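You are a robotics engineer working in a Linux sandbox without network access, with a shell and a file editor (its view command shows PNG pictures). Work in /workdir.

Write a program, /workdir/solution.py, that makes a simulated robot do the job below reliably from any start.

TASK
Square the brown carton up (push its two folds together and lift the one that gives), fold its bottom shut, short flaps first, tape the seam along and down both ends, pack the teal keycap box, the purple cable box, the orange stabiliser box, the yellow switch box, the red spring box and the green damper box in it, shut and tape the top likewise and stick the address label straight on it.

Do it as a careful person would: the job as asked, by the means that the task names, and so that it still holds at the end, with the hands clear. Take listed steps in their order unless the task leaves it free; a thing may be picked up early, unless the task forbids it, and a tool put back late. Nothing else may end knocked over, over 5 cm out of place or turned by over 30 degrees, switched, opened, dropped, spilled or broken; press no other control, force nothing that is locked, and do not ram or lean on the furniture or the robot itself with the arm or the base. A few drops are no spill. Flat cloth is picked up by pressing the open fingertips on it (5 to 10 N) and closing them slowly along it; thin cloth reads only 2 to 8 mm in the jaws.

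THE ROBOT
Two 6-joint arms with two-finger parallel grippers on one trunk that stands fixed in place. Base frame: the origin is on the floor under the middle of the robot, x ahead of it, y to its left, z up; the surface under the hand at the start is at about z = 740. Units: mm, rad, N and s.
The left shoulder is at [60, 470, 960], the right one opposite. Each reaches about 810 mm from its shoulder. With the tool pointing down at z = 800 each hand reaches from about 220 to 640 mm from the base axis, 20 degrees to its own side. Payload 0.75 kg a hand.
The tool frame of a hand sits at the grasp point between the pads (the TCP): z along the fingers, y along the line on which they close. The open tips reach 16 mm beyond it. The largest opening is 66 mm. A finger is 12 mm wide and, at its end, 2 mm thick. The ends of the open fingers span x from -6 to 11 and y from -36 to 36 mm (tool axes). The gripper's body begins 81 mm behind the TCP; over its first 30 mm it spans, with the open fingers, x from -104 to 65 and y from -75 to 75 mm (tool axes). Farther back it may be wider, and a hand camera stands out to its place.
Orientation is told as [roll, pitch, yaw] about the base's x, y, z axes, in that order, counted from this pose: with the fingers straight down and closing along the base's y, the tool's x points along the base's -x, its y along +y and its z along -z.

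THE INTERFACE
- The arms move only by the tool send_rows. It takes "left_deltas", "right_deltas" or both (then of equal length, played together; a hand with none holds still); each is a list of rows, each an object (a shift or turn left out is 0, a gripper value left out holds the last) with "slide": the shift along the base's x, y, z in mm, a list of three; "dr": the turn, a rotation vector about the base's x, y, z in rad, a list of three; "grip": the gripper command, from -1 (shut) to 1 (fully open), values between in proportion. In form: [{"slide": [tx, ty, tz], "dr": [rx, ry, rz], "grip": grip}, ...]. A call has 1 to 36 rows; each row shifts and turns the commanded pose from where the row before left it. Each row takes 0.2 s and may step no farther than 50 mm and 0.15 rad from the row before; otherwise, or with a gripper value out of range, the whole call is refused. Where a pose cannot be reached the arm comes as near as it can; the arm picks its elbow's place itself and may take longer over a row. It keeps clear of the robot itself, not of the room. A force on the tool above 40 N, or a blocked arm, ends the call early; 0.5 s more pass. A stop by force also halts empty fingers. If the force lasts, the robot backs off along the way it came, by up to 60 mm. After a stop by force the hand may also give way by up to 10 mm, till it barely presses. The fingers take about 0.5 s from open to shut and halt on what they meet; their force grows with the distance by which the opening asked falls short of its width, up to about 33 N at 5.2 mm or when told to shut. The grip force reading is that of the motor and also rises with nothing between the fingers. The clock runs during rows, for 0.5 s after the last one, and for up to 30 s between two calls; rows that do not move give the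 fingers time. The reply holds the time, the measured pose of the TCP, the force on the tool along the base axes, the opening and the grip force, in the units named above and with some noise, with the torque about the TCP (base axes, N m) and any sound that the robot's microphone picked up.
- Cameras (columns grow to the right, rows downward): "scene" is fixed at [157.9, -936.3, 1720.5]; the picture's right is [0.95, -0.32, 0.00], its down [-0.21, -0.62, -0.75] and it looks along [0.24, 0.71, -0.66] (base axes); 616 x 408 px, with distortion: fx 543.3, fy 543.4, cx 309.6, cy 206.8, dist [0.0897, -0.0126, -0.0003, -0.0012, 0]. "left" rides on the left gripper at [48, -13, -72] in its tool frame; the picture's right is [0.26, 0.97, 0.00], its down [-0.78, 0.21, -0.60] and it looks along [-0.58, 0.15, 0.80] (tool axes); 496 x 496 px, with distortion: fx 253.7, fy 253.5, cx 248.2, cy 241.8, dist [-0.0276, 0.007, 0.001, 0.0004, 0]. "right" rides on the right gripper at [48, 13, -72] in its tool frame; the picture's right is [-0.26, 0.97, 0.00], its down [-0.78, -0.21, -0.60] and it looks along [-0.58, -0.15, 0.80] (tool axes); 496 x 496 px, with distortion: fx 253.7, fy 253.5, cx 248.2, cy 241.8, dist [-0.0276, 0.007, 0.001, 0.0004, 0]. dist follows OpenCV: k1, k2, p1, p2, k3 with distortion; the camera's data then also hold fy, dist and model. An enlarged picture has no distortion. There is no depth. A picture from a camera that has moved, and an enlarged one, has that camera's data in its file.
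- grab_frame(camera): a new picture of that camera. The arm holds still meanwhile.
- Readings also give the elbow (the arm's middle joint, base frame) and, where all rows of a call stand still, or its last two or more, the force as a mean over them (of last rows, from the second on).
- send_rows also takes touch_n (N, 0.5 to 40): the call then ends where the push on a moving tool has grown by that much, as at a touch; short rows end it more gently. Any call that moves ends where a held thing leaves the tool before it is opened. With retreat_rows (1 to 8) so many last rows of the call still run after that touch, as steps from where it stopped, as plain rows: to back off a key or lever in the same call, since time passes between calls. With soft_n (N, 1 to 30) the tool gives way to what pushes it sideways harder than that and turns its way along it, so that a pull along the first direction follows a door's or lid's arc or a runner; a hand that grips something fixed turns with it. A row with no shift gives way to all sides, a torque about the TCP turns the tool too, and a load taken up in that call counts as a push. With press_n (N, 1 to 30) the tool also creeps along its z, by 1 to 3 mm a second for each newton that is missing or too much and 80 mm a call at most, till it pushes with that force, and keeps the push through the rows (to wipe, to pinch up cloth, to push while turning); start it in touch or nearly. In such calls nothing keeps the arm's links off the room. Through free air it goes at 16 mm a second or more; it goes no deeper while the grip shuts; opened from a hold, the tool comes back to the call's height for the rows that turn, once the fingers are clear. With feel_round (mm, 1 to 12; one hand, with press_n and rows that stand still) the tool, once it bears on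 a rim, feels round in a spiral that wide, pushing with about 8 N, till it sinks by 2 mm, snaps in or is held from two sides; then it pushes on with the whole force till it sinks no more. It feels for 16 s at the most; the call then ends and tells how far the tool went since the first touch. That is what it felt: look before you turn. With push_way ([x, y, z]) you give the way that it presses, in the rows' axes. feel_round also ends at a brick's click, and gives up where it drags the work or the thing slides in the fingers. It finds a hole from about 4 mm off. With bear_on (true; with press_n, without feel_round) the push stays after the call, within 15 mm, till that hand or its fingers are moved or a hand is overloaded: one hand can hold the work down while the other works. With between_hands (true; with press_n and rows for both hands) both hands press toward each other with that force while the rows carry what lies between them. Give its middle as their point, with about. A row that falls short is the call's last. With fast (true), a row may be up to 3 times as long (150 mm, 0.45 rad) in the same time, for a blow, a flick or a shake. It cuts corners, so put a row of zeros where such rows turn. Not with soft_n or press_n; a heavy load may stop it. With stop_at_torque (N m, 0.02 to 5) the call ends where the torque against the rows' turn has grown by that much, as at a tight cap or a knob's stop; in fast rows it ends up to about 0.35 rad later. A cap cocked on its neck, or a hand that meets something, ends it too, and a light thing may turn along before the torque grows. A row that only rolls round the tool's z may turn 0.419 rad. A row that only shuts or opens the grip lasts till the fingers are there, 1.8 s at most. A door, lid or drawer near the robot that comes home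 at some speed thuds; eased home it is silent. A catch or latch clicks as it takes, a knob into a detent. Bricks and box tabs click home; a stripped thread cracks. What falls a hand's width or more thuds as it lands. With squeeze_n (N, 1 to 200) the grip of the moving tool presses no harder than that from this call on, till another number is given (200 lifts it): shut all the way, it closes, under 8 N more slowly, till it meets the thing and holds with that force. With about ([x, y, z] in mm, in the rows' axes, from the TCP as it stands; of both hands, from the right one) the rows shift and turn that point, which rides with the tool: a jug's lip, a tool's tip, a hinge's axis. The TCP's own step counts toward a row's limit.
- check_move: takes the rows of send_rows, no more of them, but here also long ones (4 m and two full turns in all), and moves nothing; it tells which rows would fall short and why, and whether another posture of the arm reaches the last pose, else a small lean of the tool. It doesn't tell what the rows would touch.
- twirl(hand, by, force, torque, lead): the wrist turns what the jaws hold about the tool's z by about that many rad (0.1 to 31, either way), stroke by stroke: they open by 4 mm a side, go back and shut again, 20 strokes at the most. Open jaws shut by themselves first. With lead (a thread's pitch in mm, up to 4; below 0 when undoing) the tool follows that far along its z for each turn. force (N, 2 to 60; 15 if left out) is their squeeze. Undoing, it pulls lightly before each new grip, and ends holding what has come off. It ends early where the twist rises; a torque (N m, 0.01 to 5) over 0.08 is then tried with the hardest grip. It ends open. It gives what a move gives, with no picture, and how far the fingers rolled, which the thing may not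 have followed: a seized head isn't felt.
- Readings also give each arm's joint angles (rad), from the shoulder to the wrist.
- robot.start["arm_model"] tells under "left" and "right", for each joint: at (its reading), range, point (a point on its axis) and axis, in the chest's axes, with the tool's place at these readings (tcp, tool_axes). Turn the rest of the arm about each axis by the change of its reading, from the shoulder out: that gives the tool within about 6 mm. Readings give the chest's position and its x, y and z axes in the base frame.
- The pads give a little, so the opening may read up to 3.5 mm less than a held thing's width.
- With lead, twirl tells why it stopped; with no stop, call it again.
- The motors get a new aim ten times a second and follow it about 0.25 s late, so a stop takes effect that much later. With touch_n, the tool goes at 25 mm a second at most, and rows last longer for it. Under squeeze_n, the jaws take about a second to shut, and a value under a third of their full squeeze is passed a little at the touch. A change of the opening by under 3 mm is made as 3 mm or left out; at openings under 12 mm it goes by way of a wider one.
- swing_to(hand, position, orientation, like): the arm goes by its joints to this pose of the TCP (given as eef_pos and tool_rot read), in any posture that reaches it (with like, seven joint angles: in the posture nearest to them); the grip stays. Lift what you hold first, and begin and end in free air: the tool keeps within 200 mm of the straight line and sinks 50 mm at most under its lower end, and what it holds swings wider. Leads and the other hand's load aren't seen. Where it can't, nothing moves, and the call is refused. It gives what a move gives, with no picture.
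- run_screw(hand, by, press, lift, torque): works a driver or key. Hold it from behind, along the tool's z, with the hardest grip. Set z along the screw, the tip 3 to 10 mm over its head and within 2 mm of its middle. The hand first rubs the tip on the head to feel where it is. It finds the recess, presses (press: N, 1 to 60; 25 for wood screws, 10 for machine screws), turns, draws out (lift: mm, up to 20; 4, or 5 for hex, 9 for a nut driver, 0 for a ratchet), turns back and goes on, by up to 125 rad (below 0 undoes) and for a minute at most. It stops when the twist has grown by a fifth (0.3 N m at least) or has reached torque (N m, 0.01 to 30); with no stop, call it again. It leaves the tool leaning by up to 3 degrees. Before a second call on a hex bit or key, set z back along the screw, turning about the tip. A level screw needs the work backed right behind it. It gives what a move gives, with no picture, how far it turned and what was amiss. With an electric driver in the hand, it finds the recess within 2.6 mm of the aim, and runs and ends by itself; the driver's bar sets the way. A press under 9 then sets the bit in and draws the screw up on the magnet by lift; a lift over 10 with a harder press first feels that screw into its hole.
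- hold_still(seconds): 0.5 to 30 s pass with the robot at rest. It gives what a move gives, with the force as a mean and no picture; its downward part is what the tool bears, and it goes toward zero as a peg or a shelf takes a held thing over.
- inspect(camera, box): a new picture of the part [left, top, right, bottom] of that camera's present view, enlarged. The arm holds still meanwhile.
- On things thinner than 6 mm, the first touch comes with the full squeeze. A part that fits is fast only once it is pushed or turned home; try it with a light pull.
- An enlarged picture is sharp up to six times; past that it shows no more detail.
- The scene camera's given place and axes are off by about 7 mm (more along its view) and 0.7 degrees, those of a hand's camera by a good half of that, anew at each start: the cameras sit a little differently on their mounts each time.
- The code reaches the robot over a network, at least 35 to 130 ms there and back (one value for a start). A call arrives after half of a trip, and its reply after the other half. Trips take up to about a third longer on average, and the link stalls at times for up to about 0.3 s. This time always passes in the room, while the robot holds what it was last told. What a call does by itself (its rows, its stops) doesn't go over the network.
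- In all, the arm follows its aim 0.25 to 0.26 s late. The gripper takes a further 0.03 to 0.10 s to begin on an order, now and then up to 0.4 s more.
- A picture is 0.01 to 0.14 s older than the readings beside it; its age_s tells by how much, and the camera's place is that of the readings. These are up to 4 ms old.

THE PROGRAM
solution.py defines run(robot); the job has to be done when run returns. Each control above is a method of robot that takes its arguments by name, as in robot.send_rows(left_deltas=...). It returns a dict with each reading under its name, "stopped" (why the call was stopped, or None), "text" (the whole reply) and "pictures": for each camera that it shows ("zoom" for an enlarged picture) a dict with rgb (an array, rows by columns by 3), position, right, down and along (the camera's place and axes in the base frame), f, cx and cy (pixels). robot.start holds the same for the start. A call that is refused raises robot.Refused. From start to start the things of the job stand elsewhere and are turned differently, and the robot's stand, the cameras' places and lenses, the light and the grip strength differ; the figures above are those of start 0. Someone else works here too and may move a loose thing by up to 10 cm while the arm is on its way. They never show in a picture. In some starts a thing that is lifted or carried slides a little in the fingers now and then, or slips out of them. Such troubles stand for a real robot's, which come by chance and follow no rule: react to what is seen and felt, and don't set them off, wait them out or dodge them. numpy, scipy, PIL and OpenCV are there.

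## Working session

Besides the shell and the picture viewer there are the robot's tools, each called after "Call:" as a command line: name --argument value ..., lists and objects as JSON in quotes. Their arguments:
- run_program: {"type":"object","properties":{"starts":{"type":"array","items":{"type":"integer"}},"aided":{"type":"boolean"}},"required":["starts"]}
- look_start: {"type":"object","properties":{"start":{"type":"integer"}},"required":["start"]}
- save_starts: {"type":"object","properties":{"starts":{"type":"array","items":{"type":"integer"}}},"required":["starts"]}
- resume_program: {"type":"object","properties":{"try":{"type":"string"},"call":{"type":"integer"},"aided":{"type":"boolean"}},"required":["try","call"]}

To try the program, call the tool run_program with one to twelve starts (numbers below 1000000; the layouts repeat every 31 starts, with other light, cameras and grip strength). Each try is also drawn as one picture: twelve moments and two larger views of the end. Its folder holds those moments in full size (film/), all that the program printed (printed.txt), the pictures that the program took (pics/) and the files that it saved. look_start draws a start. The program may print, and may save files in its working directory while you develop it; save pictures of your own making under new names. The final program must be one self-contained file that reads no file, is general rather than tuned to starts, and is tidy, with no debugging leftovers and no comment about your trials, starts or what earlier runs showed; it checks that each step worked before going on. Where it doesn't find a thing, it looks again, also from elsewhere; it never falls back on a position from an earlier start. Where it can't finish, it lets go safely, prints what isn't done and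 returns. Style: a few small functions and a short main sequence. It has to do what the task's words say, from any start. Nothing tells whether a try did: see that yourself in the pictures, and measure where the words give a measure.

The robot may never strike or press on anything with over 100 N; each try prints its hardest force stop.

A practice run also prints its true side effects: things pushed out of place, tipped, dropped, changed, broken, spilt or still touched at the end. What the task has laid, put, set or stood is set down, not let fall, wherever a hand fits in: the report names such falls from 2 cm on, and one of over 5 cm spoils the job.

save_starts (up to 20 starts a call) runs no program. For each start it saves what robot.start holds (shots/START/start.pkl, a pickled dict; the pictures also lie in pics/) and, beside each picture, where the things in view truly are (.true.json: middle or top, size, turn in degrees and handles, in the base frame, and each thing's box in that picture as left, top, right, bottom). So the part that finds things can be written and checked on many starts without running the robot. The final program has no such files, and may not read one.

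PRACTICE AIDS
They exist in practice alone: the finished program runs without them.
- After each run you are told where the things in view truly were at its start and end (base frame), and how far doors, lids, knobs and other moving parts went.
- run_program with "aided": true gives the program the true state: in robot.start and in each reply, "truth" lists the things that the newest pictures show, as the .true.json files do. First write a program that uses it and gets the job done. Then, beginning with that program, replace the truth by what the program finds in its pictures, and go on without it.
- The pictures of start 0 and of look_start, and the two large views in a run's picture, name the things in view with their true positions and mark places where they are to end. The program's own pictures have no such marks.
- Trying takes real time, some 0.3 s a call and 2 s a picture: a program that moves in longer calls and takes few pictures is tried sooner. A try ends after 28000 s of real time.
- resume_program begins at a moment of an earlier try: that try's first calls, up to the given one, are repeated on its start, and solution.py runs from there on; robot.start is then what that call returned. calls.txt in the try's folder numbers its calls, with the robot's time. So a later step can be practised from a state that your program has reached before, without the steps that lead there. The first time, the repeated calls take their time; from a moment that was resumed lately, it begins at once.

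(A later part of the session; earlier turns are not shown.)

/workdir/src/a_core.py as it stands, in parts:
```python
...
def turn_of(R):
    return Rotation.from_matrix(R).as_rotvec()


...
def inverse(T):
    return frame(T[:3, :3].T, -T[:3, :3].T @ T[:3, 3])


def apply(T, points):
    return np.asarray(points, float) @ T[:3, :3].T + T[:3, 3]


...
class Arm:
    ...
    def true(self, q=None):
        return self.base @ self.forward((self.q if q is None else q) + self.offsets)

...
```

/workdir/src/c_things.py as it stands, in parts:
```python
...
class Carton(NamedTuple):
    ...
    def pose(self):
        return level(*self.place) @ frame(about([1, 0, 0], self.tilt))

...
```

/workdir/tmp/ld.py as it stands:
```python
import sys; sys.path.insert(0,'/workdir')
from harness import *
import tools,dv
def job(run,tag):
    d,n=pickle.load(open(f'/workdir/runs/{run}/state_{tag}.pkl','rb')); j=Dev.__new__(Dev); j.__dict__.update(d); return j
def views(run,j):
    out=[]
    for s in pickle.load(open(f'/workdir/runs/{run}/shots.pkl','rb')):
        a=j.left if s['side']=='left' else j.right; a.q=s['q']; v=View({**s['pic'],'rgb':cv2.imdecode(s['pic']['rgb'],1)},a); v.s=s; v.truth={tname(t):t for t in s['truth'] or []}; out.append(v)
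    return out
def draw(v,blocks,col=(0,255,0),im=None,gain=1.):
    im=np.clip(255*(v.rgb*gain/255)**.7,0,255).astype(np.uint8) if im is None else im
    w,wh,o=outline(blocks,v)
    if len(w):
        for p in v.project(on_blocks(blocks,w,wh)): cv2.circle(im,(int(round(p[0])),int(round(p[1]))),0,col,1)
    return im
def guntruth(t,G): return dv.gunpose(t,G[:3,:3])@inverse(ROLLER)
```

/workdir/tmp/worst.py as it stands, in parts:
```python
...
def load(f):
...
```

```bash
cd /workdir; cat src/a_core.py
```

```text
import re
from contextlib import suppress
from itertools import chain, combinations, product
from typing import NamedTuple

import cv2
import numpy as np
from scipy.spatial.transform import Rotation

TABLE = 740.0
UP = np.array([0.0, 0.0, 1.0])
TIP = np.array([2.5, 0.0, 16.0])          # middle of the shut fingertips, tool axes
LIMITS = np.array([[-3.05, 3.05], [-1.81, 1.22], [0.04, 3.10], [-3.05, 3.05], [-1.83, 2.19], [-3.05, 3.05]])
LEEWAY = np.array([0, 0, 0, 0, 0, 0.17])          # a hand that falls this short in its roll still does its work
STIFFNESS = np.array([157.0, 280, 400, 76, 170, 40]) * 1000          # N mm a radian
LIMP = np.array([0, 3.0, 1.85, 8.3, 4.6, 0]) / 1e6                   # radians of sag for each N mm of the arm's weight
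UPPER_ARM, FOREARM, HAND = np.array([59.55, 0.0, 300.0]), 300.0, 199.8
SHELF = ((255, 785), (130, 850))          # how far ahead and how high the robot's own frame reaches
HULL = np.array([[2, y, z] for y in (-38, 0, 38) for z in (16, -35)] + [[x, y, z] for x in (-29, 29) for y in (-78, 78) for z in (-81, -110)]
                + [[x, y, z] for x in (-104, 0, 65) for y in (-35, 35) for z in (-81, -140)], float)     # outline of a hand


class Failed(Exception):
    """A step that did not work."""


class Short(Failed):
    """An arm that could not follow its rows."""


# ---------------------------------------------------------------- geometry

def vec(*values):
    return np.array(values, float)


def unit(v):
    return np.asarray(v, float) / np.linalg.norm(v)


def turn(v):
    return cv2.Rodrigues(np.asarray(v, float).reshape(3, 1))[0]


def turn_of(R):
    return Rotation.from_matrix(R).as_rotvec()


def about(axis, degrees):
    return turn(unit(axis) * np.radians(degrees))


def rot_y(a):
    c, s = np.cos(a), np.sin(a)
    return np.array([[c, 0, s], [0, 1, 0], [-s, 0, c]])


def rot_z(a):
    c, s = np.cos(a), np.sin(a)
    return np.array([[c, -s, 0], [s, c, 0], [0, 0, 1]])


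def frame(R=np.eye(3), p=(0, 0, 0)):
    T = np.eye(4)
    T[:3, :3], T[:3, 3] = R, p
    return T


def inverse(T):
    return frame(T[:3, :3].T, -T[:3, :3].T @ T[:3, 3])


def apply(T, points):
    return np.asarray(points, float) @ T[:3, :3].T + T[:3, 3]


def shifted(T, v):
    return frame(T[:3, :3], T[:3, 3] + v)


def backed(T, distance):
    """The pose of a tool drawn back along its fingers."""
    return shifted(T, -distance * T[:3, 2])


def nudge(v):
    """The frame that six numbers stand for: a turn and a shift."""
    return frame(turn(v[:3]), v[3:6])


def level(x, y, z, yaw):
    return frame(rot_z(np.radians(yaw)), [x, y, z])


def heading(v):
    return np.degrees(np.arctan2(v[1], v[0]))


def alike(A, B, mm, degrees):
    """Whether two poses differ by less than this, seen from above."""
    return np.linalg.norm(A[:2, 3] - B[:2, 3]) < mm and A[:3, 0] @ B[:3, 0] > np.cos(np.radians(degrees))


def blend(A, B, t):
    return frame(turn(t * turn_of(B[:3, :3] @ A[:3, :3].T)) @ A[:3, :3], A[:3, 3] + t * (B[:3, 3] - A[:3, 3]))


def pointing(azimuth, dip, roll=0.0):
    """Tool axes: fingers toward azimuth, dip degrees below level; at roll 0 they close level, camera underneath."""
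    return rot_z(np.radians(azimuth)) @ rot_y(np.radians(90 + dip)) @ rot_z(np.radians(roll))


def tip_at(point, R, offset=TIP):
    return frame(R, np.asarray(point, float) - R @ offset)


def resample(knots, shares):
    """States at these shares of the way along a list of states."""
    return np.array([np.interp(shares, np.linspace(0, 1, len(knots)), column) for column in np.array(knots).T]).T


def camera_frame(picture):
    R = np.array([picture["right"], picture["down"], picture["along"]]).T
    return frame(Rotation.from_matrix(R).as_matrix(), picture["position"])


# ---------------------------------------------------------------- the arms

class Arm:
    """One arm: its kinematics, how they err, and where it was last told to be."""

    def __init__(self, side, reading):
        self.side, self.sign = side, -1 if side == "left" else 1
        self.shoulder = vec(60, -470 * self.sign, 960)
        self.offsets, self.base, self.mount = np.zeros(6), np.eye(4), np.eye(4)          # errors of the joints, the foot and the camera
        self.lag, self.white = np.zeros(6), None
        self.carry()
        self.read(reading)
        self.eye = inverse(self.told) @ camera_frame(reading["pictures"][side])
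        self.anchor()

    def carry(self, name=None, hold=np.eye(4), points=np.zeros((0, 3)), weight=0.0, centre=TIP, point=TIP):
        """Note what the hand holds and the tool's pose on it; on the thing: its outline, its centre and where it pushes."""
        self.holds, self.hold, self.weight = name, hold, weight
        self.load, self.centre, self.point = (apply(inverse(hold), p) for p in (points, centre, point))

    def read(self, reading):
        self.q = np.array(reading[self.side + "_joint angles"])[[0, 1, 3, 4, 5, 6]]
        R = Rotation.from_euler("xyz", reading[self.side + "_tool_rot"]).as_matrix() @ np.diag([-1.0, 1, -1])
        self.told = frame(R, reading[self.side + "_eef_pos"])
        self.force = np.array(reading[self.side + "_contact_force"])
        self.gap = reading[self.side + "_finger_gap"]

    def anchor(self):
        """Take the present place as the one that was asked for; only right while nothing is pressed on."""
        self.goal, self.push, self.rise = self.q.copy(), np.zeros(3), 0
        self.sent = self.q + self.give(self.q, self.push)[0]
        self.aim = self.forward(self.sent + self.lag)

    def chain(self, q):
        """The joints' axes, a point on each, and the tool's pose."""
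        waist = rot_z(self.sign * q[0])
        upper = waist @ rot_y(q[1])
        fore = upper @ rot_y(q[2]) @ rot_z(self.sign * q[3])
        hand = fore @ rot_y(q[4]) @ rot_z(self.sign * q[5])
        elbow = self.shoulder + upper @ UPPER_ARM
        wrist = elbow + FOREARM * fore[:, 2]
        axes = np.array([self.sign * UP, waist[:, 1], waist[:, 1], self.sign * fore[:, 2], fore[:, 1], self.sign * hand[:, 2]])
        return axes, np.array([self.shoulder, self.shoulder, elbow, wrist, wrist, wrist]), frame(hand, wrist + HAND * hand[:, 2])

    def forward(self, q):
        return self.chain(q)[2]

    def torques(self, q, push):
        """What the joints must give to bear the arm itself, and to bear its load and push with this force."""
        axes, pivots, T = self.chain(q)
        places = np.array([pivots[2], pivots[3], T[:3, 3], apply(T, self.centre), apply(T, self.point)])
        forces = np.r_[np.outer([8.2, 9.5, 4.4, self.weight], UP), [push]]
        each = np.einsum("jk,ijk->ij", axes, np.cross(places[:, None] - pivots, forces[:, None]))
        each[0, 2:] = 0
        return each[:3].sum(axis=0), each[3:].sum(axis=0)

    def solutions(self, T):
        """Joint angles for a pose, with the wrist bent either way."""
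        d = T[:3, 3] - HAND * T[:3, 2] - self.shoulder
        upper, crank = np.linalg.norm(UPPER_ARM), np.arctan2(UPPER_ARM[0], UPPER_ARM[2])
        c = (d @ d - upper ** 2 - FOREARM ** 2) / (2 * upper * FOREARM)
        if abs(c) > 0.995:
            return []
        bend, waist = np.arccos(c), np.arctan2(d[1], d[0])
        lean = np.arctan2(np.hypot(d[0], d[1]), d[2]) - np.arctan2(FOREARM * np.sin(bend), upper + FOREARM * c)
        M = (rot_z(waist) @ rot_y(lean + bend)).T @ T[:3, :3]
        return [vec(self.sign * waist, lean - crank, bend + crank, self.sign * np.arctan2(f * M[1, 2], f * M[0, 2]),
                    f * np.arccos(np.clip(M[2, 2], -1, 1)), self.sign * np.arctan2(f * M[2, 1], -f * M[2, 0]))
                for f in (1, -1)]

    def true(self, q=None):
        return self.base @ self.forward((self.q if q is None else q) + self.offsets)

    def postures(self, T, near=None):
        """Readings at which the tool truly is at T: all there are, or only the one that follows on near."""
        found = [q - self.offsets for q in self.solutions(inverse(self.base) @ T)]
        if near is not None and found:
            for q in found:
                q[[3, 5]] += 2 * np.pi * np.round((near - q)[[3, 5]] / (2 * np.pi))
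            found = [min(found, key=lambda q: np.abs(q - near).sum())]
        return [q for q in found if (q > LIMITS[:, 0] - LEEWAY).all() and (q < LIMITS[:, 1] + LEEWAY).all()]

    def stretch(self, T):
        """How far the wrist is from the shoulder in this pose."""
        return np.linalg.norm(backed(T, HAND)[:3, 3] - self.shoulder)

    def eased(self, T):
        """The pose, leaning a little toward the shoulder if the arm would else be too short for it."""
        pivot, wrist = apply(T, self.point), backed(T, HAND)[:3, 3]
        axis = np.cross(wrist - pivot, unit(self.shoulder - wrist))
        lean = np.clip((self.stretch(T) - 593) / np.linalg.norm(axis), 0, 0.3)
        return frame(turn(lean * unit(axis)), pivot) @ shifted(T, -pivot)

    def outline(self, q):
        """Points on the hand, on what it holds and round the forearm."""
        _, pivots, T = self.chain(q + self.offsets)
        forearm = np.linspace(pivots[3], pivots[2], 4)[:, None] + 35 * np.r_[np.eye(3), -np.eye(3)]
        return apply(self.base, np.r_[apply(T, np.r_[HULL, self.load]), forearm.reshape(-1, 3)])

    def give(self, q, push):
        """How far the soft joints yield to weight and push, and how far each trails its command by friction."""
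        own, other = self.torques(q, push)
        return LIMP * own + other / STIFFNESS, vec(2.6, 8.5 + 0.0015 * abs(own[1] + other[1]), 5.5, 3, 5, 1.6) / 1000

    def row(self, state):
        """The row that brings the joints to state[:6] and the push to state[6:], with their trailing made up for."""
        self.goal, self.push = state[:6], state[6:]
        extra, limit = self.give(self.goal, self.push)
        q = self.goal + extra
        self.lag = np.clip(self.lag + 10 * (q - self.sent), -limit, limit)
        aim, last = shifted(self.forward(np.clip(q + self.lag, *LIMITS.T)), self.rise * UP), self.aim
        slide, dr = aim[:3, 3] - last[:3, 3], turn_of(aim[:3, :3] @ last[:3, :3].T)
        slide, dr = slide * min(1, 49 / max(np.linalg.norm(slide), 1e-9)), dr * min(1, 0.148 / max(np.linalg.norm(dr), 1e-9))
        self.sent, self.aim = q, frame(turn(dr) @ last[:3, :3], last[:3, 3] + slide)
        return {"slide": slide.tolist(), "dr": dr.tolist()}

    def line(self, poses, step=20.0, start=None):
        """States along straight lines through the poses, one for each row. A pose may come as (pose, push)."""
        state = np.r_[self.goal, self.push] if start is None else start
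        q, pushed, path = state[:6], state[6:], []
        last = self.true(q)
        for pose in poses:
            T, push = (pose[0], np.asarray(pose[1], float)) if isinstance(pose, tuple) else (pose, np.zeros(3))
            n = int(max(np.linalg.norm(T[:3, 3] - last[:3, 3]) / step, np.linalg.norm(push - pushed) / step,
                        np.linalg.norm(turn_of(T[:3, :3] @ last[:3, :3].T)) / min(0.11, step / 150))) + 1
            for t in np.arange(1, n + 1) / n:
                found = self.postures(self.eased(blend(last, T, t)), q)
                if not found:
                    raise Failed(f"the {self.side} arm cannot reach {np.round(T[:3, 3])}")
                q = found[0]
                path.append(np.r_[q, pushed + t * (push - pushed)])
            last, pushed = T, push
        return path

    def best(self, *ways):
        """Of several ways through poses, the one that suits the arm best: its number and the posture to begin it in."""
        options = []
        ways = [[pose[0] if isinstance(pose, tuple) else pose for pose in poses] for poses in ways]
        for number, poses in enumerate(ways):
            for q in self.postures(self.eased(poses[0])):
                try:
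                    path = np.array([q] + [state[:6] for state in self.line(poses, 25, np.r_[q, 0, 0, 0])])
                except Failed:
                    continue
                slack = np.minimum(path - LIMITS[:, 0], LIMITS[:, 1] - path).min()
                cost = 6 * np.abs(np.diff(path, axis=0)).max() + 8 * max(0, 0.25 - slack) + 0.1 * np.abs(q - self.goal).sum()
                options.append((cost + 0.3 * number / len(ways), number, q))
        if not options:
            raise Failed(f"the {self.side} arm cannot reach {np.round(ways[0][-1][:3, 3])}")
        return min(options, key=lambda option: option[0])[1:]

    def sweep(self, *postures):
        """States on the way through postures, each joint turning evenly."""
        path, knots = [], [self.goal]
        for b in postures:
            a = knots[-1]
            if a[4] * b[4] < 0:          # the other joints wait while the wrist passes through straight
                straight = a + a[4] / (a[4] - b[4]) * (b - a)
                knots += [np.r_[straight[:4], np.clip(q[4], -0.3, 0.3), straight[5]] for q in (a, b)]
            knots.append(b)
        for a, b in zip(knots, knots[1:]):
            poses = [self.forward(q) for q in np.linspace(a, b, 9)]
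            pace = max(max(np.linalg.norm(A[:3, 3] - B[:3, 3]) / 36, np.linalg.norm(turn_of(A[:3, :3] @ B[:3, :3].T)) / 0.12)
                       for A, B in zip(poses, poses[1:]))
            n = int(max(8 * pace, np.abs(b - a).max() / 0.14)) + 1
            path += [np.r_[q, 0, 0, 0] for q in np.linspace(a, b, n + 1)[1:]]
        return path


class Rig:
    """The robot with its two arms."""

    def __init__(self, robot):
        self.robot = robot
        self.left, self.right = Arm("left", robot.start), Arm("right", robot.start)
        self.arms = (self.left, self.right)
        self.reply, self.obstacles, self.sounds = robot.start, {}, ""

    def send(self, rows, **options):
        self.reply = self.robot.send_rows(**{arm.side + "_deltas": r for arm, r in rows.items()}, **options)
        for arm in self.arms:
            arm.read(self.reply)
        self.sounds += " ".join(line for line in self.reply["text"].splitlines() if line.startswith("heard"))
        if self.reply["stopped"]:
            for arm in rows:
                arm.anchor()
                arm.aim = arm.told
            raise Failed(self.reply["stopped"].split(";")[0])

    def play(self, paths, grips=None, free=False):
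        """Play joint paths together, the shorter one slowed down. An arm that meets the trunk goes on a little higher."""
        n = max(map(len, paths.values()))
        times = np.r_[np.arange(1, n), n - 0.4, n - 0.1, n] / n          # easing off keeps the soft joints from overshooting
        paths = {arm: resample([np.r_[arm.goal, arm.push], *path], times) for arm, path in paths.items()}
        done = 0
        while done < len(times):
            before = {arm: (arm.sent, arm.lag, arm.aim) for arm in paths}
            rows = {arm: [arm.row(state) for state in path[done:done + 36]] for arm, path in paths.items()}
            for arm, grip in (grips or {}).items():
                if grip is not None:
                    rows[arm][0]["grip"] = grip
            self.send(rows)
            short = re.search(r"(left|right) hand out of reach.*?row (\d+)", self.reply["text"])
            for arm in paths if short else ():
                arm.sent, arm.lag, arm.aim = before[arm]
                for state in paths[arm][done:done + int(short[2]) - (arm.side == short[1])]:
                    arm.row(state)
                arm.rise += 5 * (arm.side == short[1])
            if short and max(arm.rise for arm in paths) > 30 * ("robot's body" in self.reply["text"]):
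                for arm in paths:
                    arm.anchor()
                raise Short(f"the {short[1]} arm falls short")
            done += int(short[2]) - 1 if short else 36
        if free:
            for arm in paths:
                arm.anchor()

    def together(self, ways, step=15.0, free=False, grips=None):
        """Move the arms through their poses in step with each other."""
        paths = {arm: [np.r_[arm.goal, arm.push]] for arm in ways}
        for poses in zip(*ways.values()):
            parts = {arm: [paths[arm][-1]] + arm.line([pose], step, paths[arm][-1]) for arm, pose in zip(ways, poses)}
            shares = np.linspace(0, 1, max(map(len, parts.values())))[1:]
            for arm, part in parts.items():
                paths[arm].extend(resample(part, shares))
        self.play({arm: path[1:] for arm, path in paths.items()}, grips, free)

    def go(self, arm, *poses, step=15.0, free=False, grip=None):
        self.together({arm: poses}, step, free, {arm: grip})

    def clearance(self, arm, q):
        """How far the arm in this posture keeps from the table, the things on it, the trunk and the other arm."""
        points, other = arm.outline(q), self.arms[arm is self.left]
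        gaps = [points[:, 2].min() - TABLE, *[np.maximum(points[:, 0] - x, points[:, 2] - z).min() for x, z in SHELF],
                np.linalg.norm(points[:, None] - other.outline(other.goal), axis=2).min() - 45]
        return min(gaps + [(np.abs(apply(inverse(T), points)) - half).max(axis=1).min() for T, half in self.things()])

    def things(self, but=None):
        """The blocks that everything on the table takes up."""
        return [bulk for name, blocks in self.obstacles.items() if name != but for bulk in blocks]

    def way(self, arm, q):
        """A path to the posture q that keeps clear of everything, if need be by way of raised postures."""
        a = arm.goal

        def raised(p, share, waist=None):
            return np.r_[p[0] if waist is None else waist, p[1:3] + share * (vec(-0.45, 1.85) - p[1:3]), p[3:]]

        def hoisted(p, share):
            return (arm.postures(shifted(arm.true(p), 330 * share * UP), p) or [p])[0]

        detours = [()] + [[lift(p, share) for p in vias] for share in (0.25, 0.5, 1.0) for lift in (raised, hoisted)
                          for vias in (((a + q) / 2,), (q,), (a,), (a, q))]
        detours.append((raised(a, 1), raised(a, 1, 0.2), raised(q, 1, 0.2), raised(q, 1)))
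        ends, best = [self.clearance(arm, p) for p in (a, q)], (-np.inf, None)
        for vias in detours:
            path = arm.sweep(*vias, q)
            spare = min(self.clearance(arm, state[:6]) - min(35, ends[0] - 4 + 4 * i, ends[1] - 4 + 4 * (len(path) - i - 1))
                        for i, state in enumerate(path))
            best = max(best, (spare, path), key=lambda option: option[0])
            if spare >= 0:
                break
        if best[0] < -25:
            raise Failed(f"the {arm.side} arm finds no clear way")
        return best[1]

    def travel(self, arm, *ways, grip=None):
        """Go through free air to the beginning of the best of these ways, and tell which that is."""
        number, q = arm.best(*ways)
        for _ in range(3):
            with suppress(Short):
                self.play({arm: self.way(arm, q)}, {arm: grip}, free=True)
            if np.abs(arm.q - q).max() < 0.35:
                return number
        raise Failed(f"the {arm.side} arm did not get to its place")

    def settle(self, arm, T):
        """Take up what is left of the way to T, in free air."""
        arm.anchor()
        self.go(arm, T, free=True)

    def grip(self, arm, value, squeeze=200):
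        self.send({arm: [{"grip": value}]}, squeeze_n=squeeze)
        return arm.gap
```

```bash
cd /workdir; cat harness.py; cat tmp/far.py tmp/st.py tmp/ld2.py; cat build.py
```

```text
"""development only: logging, resuming, dry runs"""
import sys,pickle,glob,os,time,traceback
sys.path.insert(0,'/workdir/src'); sys.path.insert(0,'/workdir')
import a_core,b_see,c_things,d_ways,e_job
from e_job import *
del run
np.set_printoptions(precision=1,suppress=True,linewidth=220)
def _box(lo,hi,d=9):
    g=np.stack(np.meshgrid(*[np.linspace(a,b,max(2,int((b-a)/d)+1)) for a,b in zip(lo,hi)],indexing='ij'),-1).reshape(-1,3)
    return g[((g==lo)|(g==hi)).any(1)]
BODY=np.r_[_box((-28,-76,-110),(28,76,-81)),_box((-30,-35,-230),(30,35,-110)),_box((-104,-25,-150),(-30,25,-108)),_box((30,-25,-95),(65,25,-72))]
def fingers(gap=0):
    return np.array([[x*(6+.22*(16-z))+2.5,s*(gap/2+t*(2+.25*(16-z))),z] for z in np.linspace(16,-75,14) for x in (-1,0,1) for s in (-1,1) for t in (0,1)])
class Counted:
    def __init__(s,robot,n=0): s._r=robot; s.n=n; s.start=robot.start; s.Refused=robot.Refused; s.t=robot.start.get('time',0)
    def __getattr__(s,k):
        f=getattr(s._r,k)
        def g(**kw):
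            s.n+=1; r=f(**kw); s.t=r.get('time',s.t); return r
        return g
def tname(t):
    n=t['name']
    return 'gun' if 'gun' in n else 'label' if n=='address label' else n.split()[0] if n.endswith('box') else n
def cartontruth(truth,guess):
    """B pose, skew and flaps nearest to the guess"""
    import dv
    E=[t for t in truth if t['name'].startswith('brown carton') and 'inside' not in t['name']]
    if len(E)<3: return None
    K,th,e=dv.cartonpose(E); t=np.radians(th); K=K@frame(p=(0,80*np.cos(t),80-80*np.sin(t)))
    B=K@frame(np.array([[0,0,-1],[-1,0,0],[0,1,0.]]))
    B=max((B@frame(about(a,d)) for a,d in (([1,0,0],0),([1,0,0],180),([0,1,0],180),([0,0,1],180))),key=lambda T:np.trace(T[:3,:3].T@guess[:3,:3]))
    return B,th,' '.join(sorted(''.join(w[0] for w in t['name'].split()[2:4])+'%d'%t['now'] for t in E if t['name'].endswith('flap') and t['now']))
STATES={}
class Dev(Job):
    verbose=rolls=False; sounds=''; bias=np.zeros(3)
    def setup(s): s.truth={}; s.fresh={}; s.shots=[]
    def say(s,*a): print('%5.0f'%s.robot.t,*a,flush=True)
    def view(s,arm):
        r=s.robot.grab_frame(camera=arm.side); p=r['pictures'][arm.side]; v=View(p,arm); s.got(r)
        s.shots.append(dict(t=s.robot.t,side=arm.side,q=arm.q,pose=v.pose,white=arm.white,truth=r.get('truth'),carton=pickle.dumps(s.carton),at=dict(s.at),pic={**p,'rgb':cv2.imencode('.png',p['rgb'])[1]}))
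        return v
    def got(s,r):
        for t in r.get('truth') or []: s.truth[tname(t)]=s.fresh[tname(t)]=t
    def scene(s,point=None,r=170):
        if isinstance(s.robot._r,Fake): return
        if point is None: s.got(s.robot.grab_frame(camera='scene')); return
        p=s.cam; x=np.array([p['right'],p['down'],p['along']])@(np.array(point)-p['position']); u=x[:2]/x[2]*p['f']+[p['cx'],p['cy']]; k=r*p['f']/x[2]
        s.got(s.robot.inspect(camera='scene',box=[int(v) for v in (max(0,u[0]-1.5*k),max(0,u[1]-k),min(615,u[0]+1.5*k),min(407,u[1]+k))]))
    def peek(s,tag='',r=190):
        if isinstance(s.robot._r,Fake): return
        s.scene(s.carton.pose()[:3,3],r); c=cartontruth(s.fresh.values(),s.carton.pose())
        if c: s.say('  peek',tag,c[0][:3,3].round(),'yaw %.0f'%heading(c[0][:3,0]),'tilt %.0f'%np.degrees(np.arccos(c[0][2,2])),'skew %.0f'%c[1],c[2],*['%s %s %d'%(n[0],apply(inverse(c[0]),t['centre']).round().astype(int),(t['yaw']-heading(c[0][:3,0])+45)%90-45) for n,t in s.fresh.items() if n in BOXES and np.abs(apply(inverse(c[0]),t['centre'])[:2]).max()<115])
    def send(s,rows,**o):
        try: super().send(rows,**o)
        finally:
            s.fresh={}
            for l in s.reply['text'].split('\n'):
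                if l and not(s.rolls and l.startswith('heard')) and l not in('heard: snap rip','heard: rip') and not l.startswith(('left_','right_','time','chest','left joints','right joints','stops so')) and 'rip, rip' not in l: s.say('   >>',s.robot.n,l[:130])
    def play(s,paths,grips=None,free=False):
        want={a:a.true(p[-1][:6]) for a,p in paths.items()}; f=s.robot._r
        if isinstance(f,Fake): f.check(s,paths,grips)
        super().play(paths,grips,free)
        s.keep()
        if s.verbose:
            for a in paths: s.say('    ',a.side[0],apply(a.true(),TIP).round(),'err',(apply(a.true(),TIP)-apply(want[a],TIP)).round(),'F',a.force.round(),'gap',a.gap)
    def note(s,name,pose):
        t=s.fresh.get(name) or (s.truth.get(name) if s.carton is None else None)
        if t and 'centre' in t:
            e=pose[:3,3]-t['centre']; a=(heading(pose[:3,0])-t['yaw']+45)%90-45
            if s.carton is None: s.bias=e*[1,1,0] if name=='teal' else s.bias
            e=e-s.bias
            if s.verbose or np.abs(e).max()>5 or abs(a)>3: s.say('  note',name,pose[:3,3].round(),'err',e,'%.1f'%a)
        return super().note(name,pose)
    def see_carton(s,*arms):
        if isinstance(s.robot._r,Fake):
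            c=(s.outcomes+[s.carton])[0]; s.obstacles['carton']=[c.bulk()]
            for a in arms or s.arms: s.look(a,c.bulk()[0][:3,3])
            s.adopt(c); return c
        n=len(s.shots); old=Carton.match; shares=[]
        def m(c,*a,**kw): r=old(c,*a,**kw); shares.append(r[0]); return r
        Carton.match=m
        try: return super().see_carton(*arms)
        finally:
            Carton.match=old; c=s.carton; B=c.pose(); T={t['name']:t for x in s.shots[n:] for t in x['truth'] or []}; g=cartontruth(T.values(),B)
            s.say('  carton',c.place.round(),'skew %.0f'%c.skew,c.flaps.round(),np.round(shares,2).tolist(),*(['| err',B[:3,3]-g[0][:3,3],np.degrees(turn_of(B[:3,:3]@g[0][:3,:3].T)),'skew %.0f'%g[1],g[2]] if g else []))
    def seat(s,arm):
        hold=arm.hold; super().seat(arm); H=arm.hold; d=H[:3,3]-hold[:3,3]; a=np.degrees(turn_of(H[:3,:3]@hold[:3,:3].T))
        if s.verbose or H is hold or np.abs(d).max()>6 or np.abs(a).max()>6: s.say('  seat',arm.holds,d.round(),a.round())
    def roll(s,B,*places,**k):
        super().roll(B,*places,**k)
        if not s.rolls or isinstance(s.robot._r,Fake): return
        import dv
        R=s.right; G=R.true()@inverse(R.hold); p=places[-1]; s.scene(apply(B,[p[0],0,30]),70); t=s.fresh.get('gun'); x=''
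        if t: Gt=dv.gunpose(t,G[:3,:3]); x=apply(inverse(B),Gt[:3,3]).round(),round(-np.degrees(np.arcsin(B[:3,0]@Gt[:3,0])))
        s.say(s.robot.n,p,'read',apply(inverse(B)@G,ROLLER[:3,3]).round(),'true',*x,R.gap,s.sounds.replace('heard: ','')[:30]); s.keep()
    def take(s,arm,name,holds,seated=None):
        super().take(arm,name,holds,seated)
        if name=='gun' and holds[0] is not GUN_GRASP: s.say('  steep grasp',round(np.degrees(np.arcsin(-s.lifted[name][2,2]))))
    def put(s,arm,*ways):
        name=arm.holds; super().put(arm,*ways)
        if name=='gun' and not alike(s.home,s.at[name],1,1): s.say('  gun put aside',(inverse(s.home)@s.at[name])[:2,3].round(),round(heading((inverse(s.home)@s.at[name])[:3,0])))
    def feel_table(s,arm,T):
        z=super().feel_table(arm,T); s.say('  feel',arm.side,'%.1f'%z); return z
    def keep(s):
        if not isinstance(s.robot._r,Fake): STATES[s.robot.n]=pickle.dumps({k:v for k,v in s.__dict__.items() if k not in('robot','reply','shots')})
    def wait(s,seconds):
        super().wait(seconds)
        if s.verbose: s.peek('held')
    def save(s,tag):
        s.keep()
        s.say('==',tag,'done at call',s.robot.n)
class Fake:
    class Refused(Exception): pass
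    def __init__(s,n):
        import tools
        s.start=tools.load(n); s.truth=tools.truth(n); s.t=0; s.gap={'left':66,'right':66}; s.n=n; s.worst={}
    def reply(s):
        r=dict(s.start); r['time']=s.t; r['text']=''; r['stopped']=None
        for a in s.job.arms:
            T=a.forward(a.goal); r[a.side+'_eef_pos']=T[:3,3]; r[a.side+'_tool_rot']=Rotation.from_matrix(T[:3,:3]@np.diag([-1,1,-1])).as_euler('xyz')
            r[a.side+'_joint angles']=np.insert(a.goal,2,0); r[a.side+'_finger_gap']=s.gap[a.side]
        return r
    def send_rows(s,**k):
        caller=[f.name for f in traceback.extract_stack()]
        for h in s.gap:
            for row in k.get(h+'_deltas',[]):
                if 'grip' in row: s.gap[h]=33*(row['grip']+1) if row['grip']>-1 else (22 if 'tape' in caller else 44) if 'take' in caller else 2.4 if 'stand' in caller else 0
        s.t+=.5+.2*len(k.get('left_deltas') or k.get('right_deltas')); r=s.reply()
        if 'tape' in ' '.join(caller): r['text']='heard: snap rip'
        return r
    def grab_frame(s,**k): return s.reply()
    def hold_still(s,seconds): s.t+=seconds; return s.reply()
    def check(s,job,paths,grips):
        from scipy.spatial import cKDTree
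        st=[f for f in traceback.extract_stack() if f.filename.endswith('e_job.py')]; where='>'.join(f'{f.name}:{f.lineno}' for f in st[-2:]); m=max(map(len,paths.values()))
        P={a:resample([np.r_[a.goal,a.push],*paths[a]],np.linspace(0,1,m//2+2))[:,:6] if a in paths else [a.goal]*(m//2+2) for a in job.arms}; w={}
        def low(k,v): w[k]=min(w.get(k,999),v)
        obs=job.things('carton'); cb=job.carton.blocks() if job.carton else None
        for i in range(m//2+2):
            pts={a:np.r_[apply(a.true(P[a][i]),np.r_[BODY,fingers(s.gap[a.side])]),a.outline(P[a][i])[len(HULL):]] for a in job.arms}
            low('hands',cKDTree(pts[job.left]).query(pts[job.right])[0].min())
            for a in paths:
                q=P[a][i]; b=pts[a][:len(BODY)]; k=a.side[0]
                low(k+'stretch',605-a.stretch(a.true(q))); low(k+'limit',np.degrees(np.minimum(q-LIMITS[:,0],LIMITS[:,1]-q).min())+5); low(k+'table',b[:,2].min()-TABLE+10)
                g=np.min([np.maximum(pts[a][:,0]-x,pts[a][:,2]-z) for x,z in SHELF],axis=0); low(k+'shelf'+('' if g.argmin()<len(BODY)+168 else 'load' if g.argmin()<len(g)-24 else 'fore'),g.min()+5)
                if obs: low(k+'things',distance(obs,b).min()+5)
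                if cb: low(k+'carton',distance(cb,b).min()+5)
        for a in paths: low(a.side[0]+'jump',25-np.degrees(np.abs(np.diff([a.goal]+[p[:6] for p in paths[a]],axis=0)).max()))
        bad={k:int(v) for k,v in w.items() if v<12}
        if bad: print('      !',where,bad)
def dry(n,steps):
    f=Fake(n); j=Dev(Counted(f)); j.setup(); f.job=j; T={tname(t):t for t in f.truth.values()}; c=T['brown carton']
    lab=np.array(T['label']['centre']); G=T.get('gun') or pickle.load(open('/workdir/tmp/guns.pkl','rb')).get(n) or dict(centre=[495-50*(n in(3,6,18,23)),{18:-403}.get(n,-271+50*round((lab[1]+400)/50*.8)),769],yaw=10)
    F=level(*c['centre'],c['yaw'])@frame(p=(80,0,6)); edge=max(max(T[b]['centre'][1] for b in BOXES)+40,G['centre'][1]+780)
    things={b:level(*T[b]['centre'],T[b]['yaw']) for b in BOXES}; things.update(gun=level(*G['centre'],G['yaw']),label=level(*lab,T['label']['yaw']+90)); things['flat carton']=F
    e_job.locate=lambda name,views,allowed,bases=0,last=None: things[name] if last is None else last; e_job.calibrate=lambda *a:999; e_job.shows_tape=lambda *a:True; e_job.table_top=lambda v:(PLAN[...,0]>260)&(PLAN[...,0]<660)&(PLAN[...,1]<edge)
    Carton.match=lambda c,*a,**k:(.9-.1*abs((c.place[3]+270)%360-180)/180,c); e_job.fit=lambda shape,colour,views,x,*a:(np.array(x,float),.9,99)
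    v=View(f.start['pictures']['left'],j.left); v.balance=lambda:0
    def view(a): w=__import__('copy').copy(v); w.arm=a; return w
    j.view=view; j.save=lambda tag:0
    play(j,steps)
def peer(j,arm,eye,target,box=(100,60,400,360)):
    d=target-eye; dip=np.degrees(np.arcsin(-unit(d)[2]))
    P=[frame(pointing(heading(d),dip,roll)@about([1,0,0],-8),eye)@inverse(arm.eye) for roll in (90,-90,0,180)]
    P=[[T] for T in P if any(j.clearance(arm,q)>25 for q in arm.postures(T))]
    if not P: return j.say('no place to peer from')
    j.travel(arm,*P,grip=1)
    if not isinstance(j.robot._r,Fake): j.robot.inspect(camera=arm.side,box=list(box)); j.say('peered at call',j.robot.n)
def ends(j):
    B=j.carton.pose()
    peer(j,j.left,apply(B,[-235,110,190]),apply(B,[-118,0,20])); j.rest(j.left)
    peer(j,j.right,apply(B,[235,-90,190]),apply(B,[118,0,20])); j.rest(j.right)
def where(e): return ' < '.join(f'{f.name}:{f.lineno}' for f in traceback.extract_tb(e.__traceback__)[::-1] if f.filename.endswith('e_job.py'))
def logged(j,f):
    def g():
        try: return f()
        except (Failed,j.robot.Refused) as e: j.say('MISHAP at call',j.robot.n,where(e)); raise
    return g
def play(j,steps):
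    """steps: numbers in the plan, or functions of the job"""
    try:
        plan=plan_of(j); recover=j.recover
        for st in steps:
            if callable(st): st(j); continue
            if st>=len(plan): break
            name,step=plan[st]
            class J: robot=j.robot; recover=staticmethod(logged(j,j.recover))
            if not attempt(J,logged(j,step)):
                j.say('GAVE UP',name)
                with suppress(Failed): j.let_go()
                return
            j.save('%d %s'%(st,name))
        j.say('END')
    except Exception as e:
        j.say('CRASH',repr(e),' < '.join(f'{f.name}:{f.lineno}' for f in traceback.extract_tb(e.__traceback__)[::-1][:6]))
    finally:
        if j.shots: pickle.dump(j.shots,open('shots.pkl','wb'))
        if STATES and not isinstance(j.robot._r,Fake): pickle.dump(STATES,open('states.pkl','wb'))
def start(robot,steps,src=None,verbose=False):
    if src:
        n=src[1]; d=pickle.loads(pickle.load(open(f'/workdir/runs/{src[0]}/states.pkl','rb'))[n])
        j=Dev.__new__(Dev); j.__dict__.update(d); j.robot=Counted(robot,n); j.reply=robot.start; j.shots=[]
    else:
        j=Dev(Counted(robot)); j.setup(); j.cam={k:v for k,v in robot.start['pictures']['scene'].items() if k!='rgb'}
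    j.verbose=verbose; play(j,steps)
STEPS=[*range(9),ends,*range(9,22),ends]
if __name__=='__main__':
    for n in (range(31) if sys.argv[1]=='all' else map(int,sys.argv[1].split(','))):
        print('--- start',n); dry(n,STEPS[:int(sys.argv[2])] if len(sys.argv)>2 else STEPS)
from st import *
import sys
for run in sys.argv[1:]:
    S=pickle.load(open(f'/workdir/runs/{run}/states.pkl','rb'))
    for n in sorted(S):
        j=Dev.__new__(Dev); j.__dict__.update(pickle.loads(S[n])); R=j.right
        if R.holds=='gun' and j.carton is not None:
            B=j.carton.pose(); G=R.true()@inverse(R.hold); p=apply(inverse(B)@G,ROLLER[:3,3]); g=apply(inverse(B)@R.true(R.goal)@inverse(R.hold),ROLLER[:3,3])
            if g[0]>100 and g[2]<75 and abs(g[1])<5:
                print(run[4:],n,'top' if j.carton.under else 'bot','goal',g[[0,2]].round(),'err',(p-g).round(),'q',np.degrees(R.q).round(),'str %.0f'%R.stretch(R.true()),'F',R.force.round(),'|F| %.0f'%np.linalg.norm(R.force),'hold',np.degrees(turn_of((inverse(GUN_GRASP)@R.hold)[:3,:3]))[1].round(),j.sounds[7:12])
from ld import *
def state(run,n=None):
    S=pickle.load(open(f'/workdir/runs/{run}/states.pkl','rb')); n=max(S) if n is None else max(k for k in S if k<=n); j=Dev.__new__(Dev); j.__dict__.update(pickle.loads(S[n])); j.n=n; return j
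if __name__=='__main__':
  for n in sys.argv[2:]:
    j=state(sys.argv[1],int(n))
    for a in j.arms:
        _,p,T=a.chain(a.q); print(j.n,a.side[0],'q',np.degrees(a.q).round(),'elbow',p[2].round(),'wrist',p[3].round(),'tip',apply(a.true(),TIP).round(1),'z',T[:3,2].round(2).tolist(),'F',a.force,'gap',a.gap)
from st import *
def shots(run):
    j=state(run); out=[]
    for s in pickle.load(open(f'/workdir/runs/{run}/shots.pkl','rb')):
        a=j.left if s['side']=='left' else j.right; a.q=s['q']; v=View({**s['pic'],'rgb':cv2.imdecode(s['pic']['rgb'],1)},a); v.s=s; v.truth={tname(t):t for t in s['truth'] or []}; out.append(v)
    return j,out
def show(ims,cols=3,name='m'):
    while len(ims)%cols: ims.append(np.zeros_like(ims[0]))
    cv2.imwrite(f'/workdir/tmp/{name}.png',np.vstack([np.hstack(ims[i:i+cols]) for i in range(0,len(ims),cols)])[...,::-1])
import re,glob,sys
out=[]
for f in sorted(glob.glob('/workdir/src/[a-z]_*.py')):
    out.append(re.sub(r'^from [a-z]_\w+ import \*\n+','',open(f).read()).strip('\n'))
open(sys.argv[1] if len(sys.argv)>1 else '/workdir/solution.py','w').write('\n\n\n'.join(out)+'\n')
```

```bash
cd /workdir; ls runs/101_start9 runs/101_start9/film | head -60; sed -n 340,372p runs/101_start9/calls.txt | cut -c1-220; cat > tmp/tp.py <<'E'
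from st import *
import sys
run=sys.argv[1]; lo,hi=map(int,sys.argv[2:4])
S=pickle.load(open(f'/workdir/runs/{run}/states.pkl','rb'))
for n in sorted(S):
    if not lo<=n<=hi: continue
    j=Dev.__new__(Dev); j.__dict__.update(pickle.loads(S[n])); R=j.right; L=j.left
    if R.holds=='gun' and j.carton is not None:
        B=j.carton.pose(); G=R.true()@inverse(R.hold); p=apply(inverse(B)@G,ROLLER[:3,3]); g=apply(inverse(B)@R.true(R.goal)@inverse(R.hold),ROLLER[:3,3])
        print(n,'goal',g.round(),'err',(p-g).round(),'q',np.degrees(R.q).round(),'F',(B[:3,:3].T@R.force).round(),'gap',R.gap,'hold',np.degrees(turn_of((inverse(GUN_GRASP)@R.hold)[:3,:3])).round(),(R.hold-GUN_GRASP)[:3,3].round(),'L',apply(inverse(B)@L.true(),TIP).round(),j.sounds[7:32])
E
cd tmp; python3 tp.py 101_start9 340 368; echo; python3 tp.py 101_start9 120 146
```

```text
runs/101_start9:
calls.txt
film
film.png
pics
printed.txt
shots.pkl
solution.py
states.pkl

runs/101_start9/film:
00_0s.png
01_50s.png
02_91s.png
03_121s.png
04_181s.png
05_234s.png
06_325s.png
07_409s.png
08_579s.png
09_715s.png
10_932s.png
11_1006s.png
340 836.3 s send_rows
341 837.2 s send_rows
342 840.2 s send_rows
343 840.2 s grab_frame
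344 841.6 s send_rows
345 841.6 s grab_frame
346 846.3 s send_rows
347 847.5 s send_rows
348 850.6 s send_rows
349 855.2 s send_rows
350 855.3 s grab_frame
351 858.8 s send_rows
352 862.8 s send_rows
353 866.1 s send_rows
354 870.3 s send_rows
355 874.5 s send_rows
356 880.0 s send_rows
357 883.9 s send_rows
358 890.5 s send_rows
359 892.9 s send_rows
360 894.9 s send_rows
361 897.9 s send_rows
362 899.6 s send_rows
363 901.4 s send_rows
364 903.2 s send_rows
365 904.8 s send_rows
366 906.3 s send_rows
367 909.1 s send_rows
368 911.9 s send_rows
369 916.5 s send_rows
370 921.7 s send_rows
371 921.8 s grab_frame
372 923.9 s send_rows
342 goal [ 463. -225.   92.] err [-0. -0.  0.] q [  29.   13.  127. -105.   23.  -56.] F [ -0.  -0. -11.] gap 21.6 hold [0. 0. 0.] [0. 0. 0.] L [-117.  150.  252.] 
344 goal [ 461. -225.   88.] err [-0.  1.  0.] q [  29.   13.  127. -105.   23.  -56.] F [  1.  -0. -10.] gap 21.6 hold [1. 0. 0.] [ 2. -2.  3.] L [-115.  145.  248.] 
346 goal [ 457. -229.   90.] err [1. 2. 4.] q [  29.   12.  127. -105.   23.  -56.] F [ 1.  1. -8.] gap 21.6 hold [1. 0. 0.] [ 2. -2.  3.] L [-70.   1. 129.] 
347 goal [ 457. -229.   90.] err [1. 2. 4.] q [  29.   12.  127. -105.   23.  -56.] F [-0.  1. -8.] gap 21.6 hold [1. 0. 0.] [ 2. -2.  3.] L [-70.   0. 130.] 
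348 goal [ 457. -229.   90.] err [1. 3. 6.] q [  29.   12.  127. -105.   23.  -56.] F [ 1.  2. -6.] gap 21.6 hold [1. 0. 0.] [ 2. -2.  3.] L [-72.  -5.  55.] 
349 goal [159.  -2.  93.] err [ 0.  0. -0.] q [ 56.  21.  75. -32.  39.  -4.] F [ -2. -12.  -7.] gap 21.6 hold [1. 0. 0.] [ 2. -2.  3.] L [-73.  -5.  54.] 
351 goal [138.  -0.  -0.] err [0. 3. 1.] q [ 43.  29.  74.  11.  37. -32.] F [2. 3. 0.] gap 21.6 hold [1. 1. 0.] [ 1. -2.  4.] L [-73.  -5.  53.] 
352 goal [128.   0.  40.] err [-14.   5.   1.] q [ 49.  24.  75.  -3.  38. -21.] F [ 6.  1. -9.] gap 21.8 hold [1. 1. 0.] [ 1. -2.  4.] L [-75.  -6.  52.] rip, snap, rip
353 goal [108.  -0.  70.] err [3. 3. 6.] q [ 56.  20.  76. -21.  39.  -7.] F [ 3. 14. -1.] gap 21.6 hold [1. 1. 0.] [ 1. -2.  4.] L [-75.  -6.  52.] 
354 goal [-5.  0. 63.] err [ 9. -2. -1.] q [ 67.  20.  78. -26.  42.   6.] F [ 2. -2. -0.] gap 26.0 hold [1. 1. 0.] [ 1. -2.  4.] L [-73.  -3.  52.] rip
355 goal [-5.  0. 63.] err [ 4. -2. -0.] q [ 67.  19.  78. -25.  42.   7.] F [ 2.  0. -1.] gap 24.2 hold [1. 1. 0.] [ 1. -2.  4.] L [-69. 147. 124.] ripheard: snap, rip
356 goal [-5.  0. 63.] err [ 4. -1.  0.] q [ 67.  19.  78. -25.  42.   7.] F [ 1.  0. -0.] gap 23.9 hold [1. 1. 0.] [ 1. -2.  4.] L [-11. 148. 130.] ripheard: snap, rip
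357 goal [-5.  0. 63.] err [ 4. -1.  0.] q [ 67.  19.  78. -25.  42.   7.] F [1. 1. 0.] gap 23.9 hold [1. 1. 0.] [ 1. -2.  4.] L [-9. 63. 55.] ripheard: snap, rip
358 goal [-105.    0.   63.] err [ 1. -3. -6.] q [ 96.  39.  61. -63.  68.  32.] F [  8. -10.  -0.] gap 23.1 hold [1. 1. 0.] [ 1. -2.  4.] L [-10.  62.  55.] rip, rip, rip, rip
359 goal [-130.   -0.   60.] err [ 1. -1. -2.] q [101.  48.  50. -68.  76.  29.] F [ 10. -13.  -2.] gap 22.6 hold [1. 1. 0.] [ 1. -2.  4.] L [-10.  62.  55.] 
360 goal [-135.    0.   36.] err [ 7.  6. 21.] q [102.  51.  48. -72.  77.  29.] F [ 11. -13.   2.] gap 22.6 hold [1. 1. 0.] [ 1. -2.  4.] L [-10.  62.  55.] 
361 goal [-128.    0.    3.] err [47. 12. 42.] q [ 98.  51.  53. -75.  74.  30.] F [-1.  2. 11.] gap 23.9 hold [1. 1. 0.] [ 1. -2.  4.] L [-10.  62.  55.] rip
362 goal [-128.   -0.   -0.] err [46. 14. 47.] q [ 96.  44.  60. -71.  69.  33.] F [-8. 11.  7.] gap 24.2 hold [1. 1. 0.] [ 1. -2.  4.] L [-10.  62.  55.] 
363 goal [-130.   -0.    0.] err [47. 16. 48.] q [ 94.  38.  65. -67.  63.  34.] F [-7. 10.  8.] gap 24.4 hold [1. 1. 0.] [ 1. -2.  4.] L [-10.  62.  55.] 
364 goal [-132.    0.    0.] err [48. 19. 51.] q [ 90.  33.  70. -62.  57.  35.] F [-7.  9. 12.] gap 24.7 hold [1. 1. 0.] [ 1. -2.  4.] L [-10.  62.  54.] 
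365 goal [-135.   -0.    2.] err [50. 21. 53.] q [ 87.  28.  73. -56.  52.  33.] F [-5.  8. 13.] gap 24.7 hold [1. 1. 0.] [ 1. -2.  4.] L [-10.  62.  54.] 
366 goal [-138.   -0.    5.] err [52. 23. 53.] q [ 83.  25.  76. -48.  46.  30.] F [-3.  8. 14.] gap 24.7 hold [1. 1. 0.] [ 1. -2.  4.] L [-10.  62.  54.] rip
367 goal [-138.   -0.    5.] err [51. 23. 53.] q [ 83.  24.  76. -48.  46.  30.] F [-3.  6. 13.] gap 24.7 hold [1. 1. 0.] [ 1. -2.  4.] L [-30.  99. 136.] rip
368 goal [-108.  -28.  108.] err [-0. -0.  0.] q [ 85.  20.  69. -40.  60.  25.] F [  5. -12.  -9.] gap 21.8 hold [1. 1. 0.] [ 1. -2.  4.] L [-29.  99. 138.] ripheard: snap, thud, thu

120 goal [ 404. -184.    8.] err [ 0.  0. -0.] q [  23.   12.  129. -136.   13.  -38.] F [-0.  1. -9.] gap 21.6 hold [0. 2. 0.] [ 3. -2. -0.] L [-143.   95.  226.] 
122 goal [ 402. -188.    9.] err [1. 1. 5.] q [  23.   12.  129. -136.   13.  -38.] F [-0.  3. -8.] gap 21.6 hold [0. 2. 0.] [ 3. -2. -0.] L [-68.  -1. 126.] 
123 goal [ 402. -188.    9.] err [2. 1. 5.] q [  23.   12.  129. -136.   13.  -38.] F [ 1.  3. -8.] gap 21.6 hold [0. 2. 0.] [ 3. -2. -0.] L [-71.   2. 129.] 
124 goal [ 402. -188.    9.] err [1. 2. 5.] q [  23.   12.  129. -136.   13.  -38.] F [ 1.  2. -7.] gap 21.6 hold [0. 2. 0.] [ 3. -2. -0.] L [-70.  -2.  54.] 
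125 goal [159.  -2.  92.] err [ 0.  0. -0.] q [ 50.  16.  67. -16.  49. -26.] F [ -5. -13. -10.] gap 21.6 hold [0. 2. 0.] [ 3. -2. -0.] L [-71.  -2.  52.] 
127 goal [138.  -0.   0.] err [1. 2. 4.] q [ 36.  26.  63.  15.  53. -40.] F [ 7. 12. -1.] gap 21.6 hold [1. 1. 0.] [-0. -2.  2.] L [-71.  -2.  52.] 
128 goal [128.  -0.  40.] err [-11.   7.   6.] q [ 43.  20.  65.   6.  52. -34.] F [11. 10. -2.] gap 21.8 hold [1. 1. 0.] [-0. -2.  2.] L [-72.  -3.  53.] rip, rip
129 goal [108.   0.  70.] err [1. 3. 6.] q [ 50.  15.  69.  -8.  50. -25.] F [ 5. 14.  0.] gap 21.6 hold [1. 1. 0.] [-0. -2.  2.] L [-72.  -3.  53.] 
130 goal [-5. -0. 63.] err [ 5. -2.  0.] q [ 60.  11.  75. -13.  51. -12.] F [3. 7. 5.] gap 21.6 hold [1. 1. 0.] [-0. -2.  2.] L [-68.   2.  53.] rip, rip, rip
131 goal [-5. -0. 63.] err [ 3. -3.  0.] q [ 60.  10.  76. -13.  51. -11.] F [2. 5. 4.] gap 21.6 hold [1. 1. 0.] [-0. -2.  2.] L [-68. 148. 122.] rip, rip, rip
132 goal [-5. -0. 63.] err [ 2. -3.  2.] q [ 61.  10.  76. -13.  51. -11.] F [2. 5. 3.] gap 21.6 hold [1. 1. 0.] [-0. -2.  2.] L [-11. 149. 130.] rip, rip, rip
133 goal [-5. -0. 63.] err [ 1. -3.  1.] q [ 61.  10.  76. -13.  51. -11.] F [1. 3. 2.] gap 21.6 hold [1. 1. 0.] [-0. -2.  2.] L [-8. 61. 54.] rip, rip, rip
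134 goal [-105.   -0.   63.] err [ 1. -4. -2.] q [ 95.  19.  77. -62.  65.  25.] F [ 6. -9. -2.] gap 21.8 hold [1. 1. 0.] [-0. -2.  2.] L [-9. 61. 53.] rip, rip, rip, rip
135 goal [-130.    0.   60.] err [ -5.  -3. -10.] q [101.  26.  74. -68.  71.  30.] F [ 7. -9. -7.] gap 21.6 hold [1. 1. 0.] [-0. -2.  2.] L [-9. 61. 54.] rip
136 goal [-135.    0.   36.] err [-0.  1.  4.] q [102.  28.  75. -72.  71.  33.] F [-0.  1. -1.] gap 21.6 hold [1. 1. 0.] [-0. -2.  2.] L [-9. 61. 54.] 
137 goal [-128.   -0.    3.] err [12.  1.  5.] q [100.  28.  80. -73.  68.  39.] F [-8.  2.  0.] gap 23.1 hold [1. 1. 0.] [-0. -2.  2.] L [-9. 61. 53.] rip
138 goal [-128.    0.    0.] err [14.  2.  6.] q [ 97.  24.  82. -69.  63.  38.] F [-10.   8.  -5.] gap 23.1 hold [1. 1. 0.] [-0. -2.  2.] L [-9. 61. 53.] snap
139 goal [-175.    0.   90.] err [-1.  1.  3.] q [103.  27.  60. -62.  77.  23.] F [  9. -11.  -9.] gap 22.9 hold [1. 1. 0.] [-0. -2.  2.] L [-9. 61. 53.] 
140 goal [-175.    0.   90.] err [-1.  2.  2.] q [103.  27.  60. -62.  77.  23.] F [ 7. -8. -8.] gap 22.6 hold [1. 1. 0.] [-0. -2.  2.] L [ -9. 149. 130.] 
141 goal [-175.    0.   90.] err [-1.  1.  3.] q [103.  27.  60. -62.  77.  23.] F [ 6. -7. -6.] gap 22.6 hold [1. 1. 0.] [-0. -2.  2.] L [-85. 150. 194.] 
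143 goal [-175.    0.   90.] err [-1.  1.  2.] q [103.  27.  60. -62.  77.  23.] F [ 4. -6. -6.] gap 22.6 hold [1. 1. 0.] [-0. -2.  2.] L [-182.  127.  258.] 
146 goal [-171.   -1.   90.] err [-1.  2.  3.] q [103.  27.  60. -62.  77.  23.] F [ 4. -5. -5.] gap 22.6 hold [1. 1. 0.] [-0. -2.  2.] L [-199.  391.  267.] 
```

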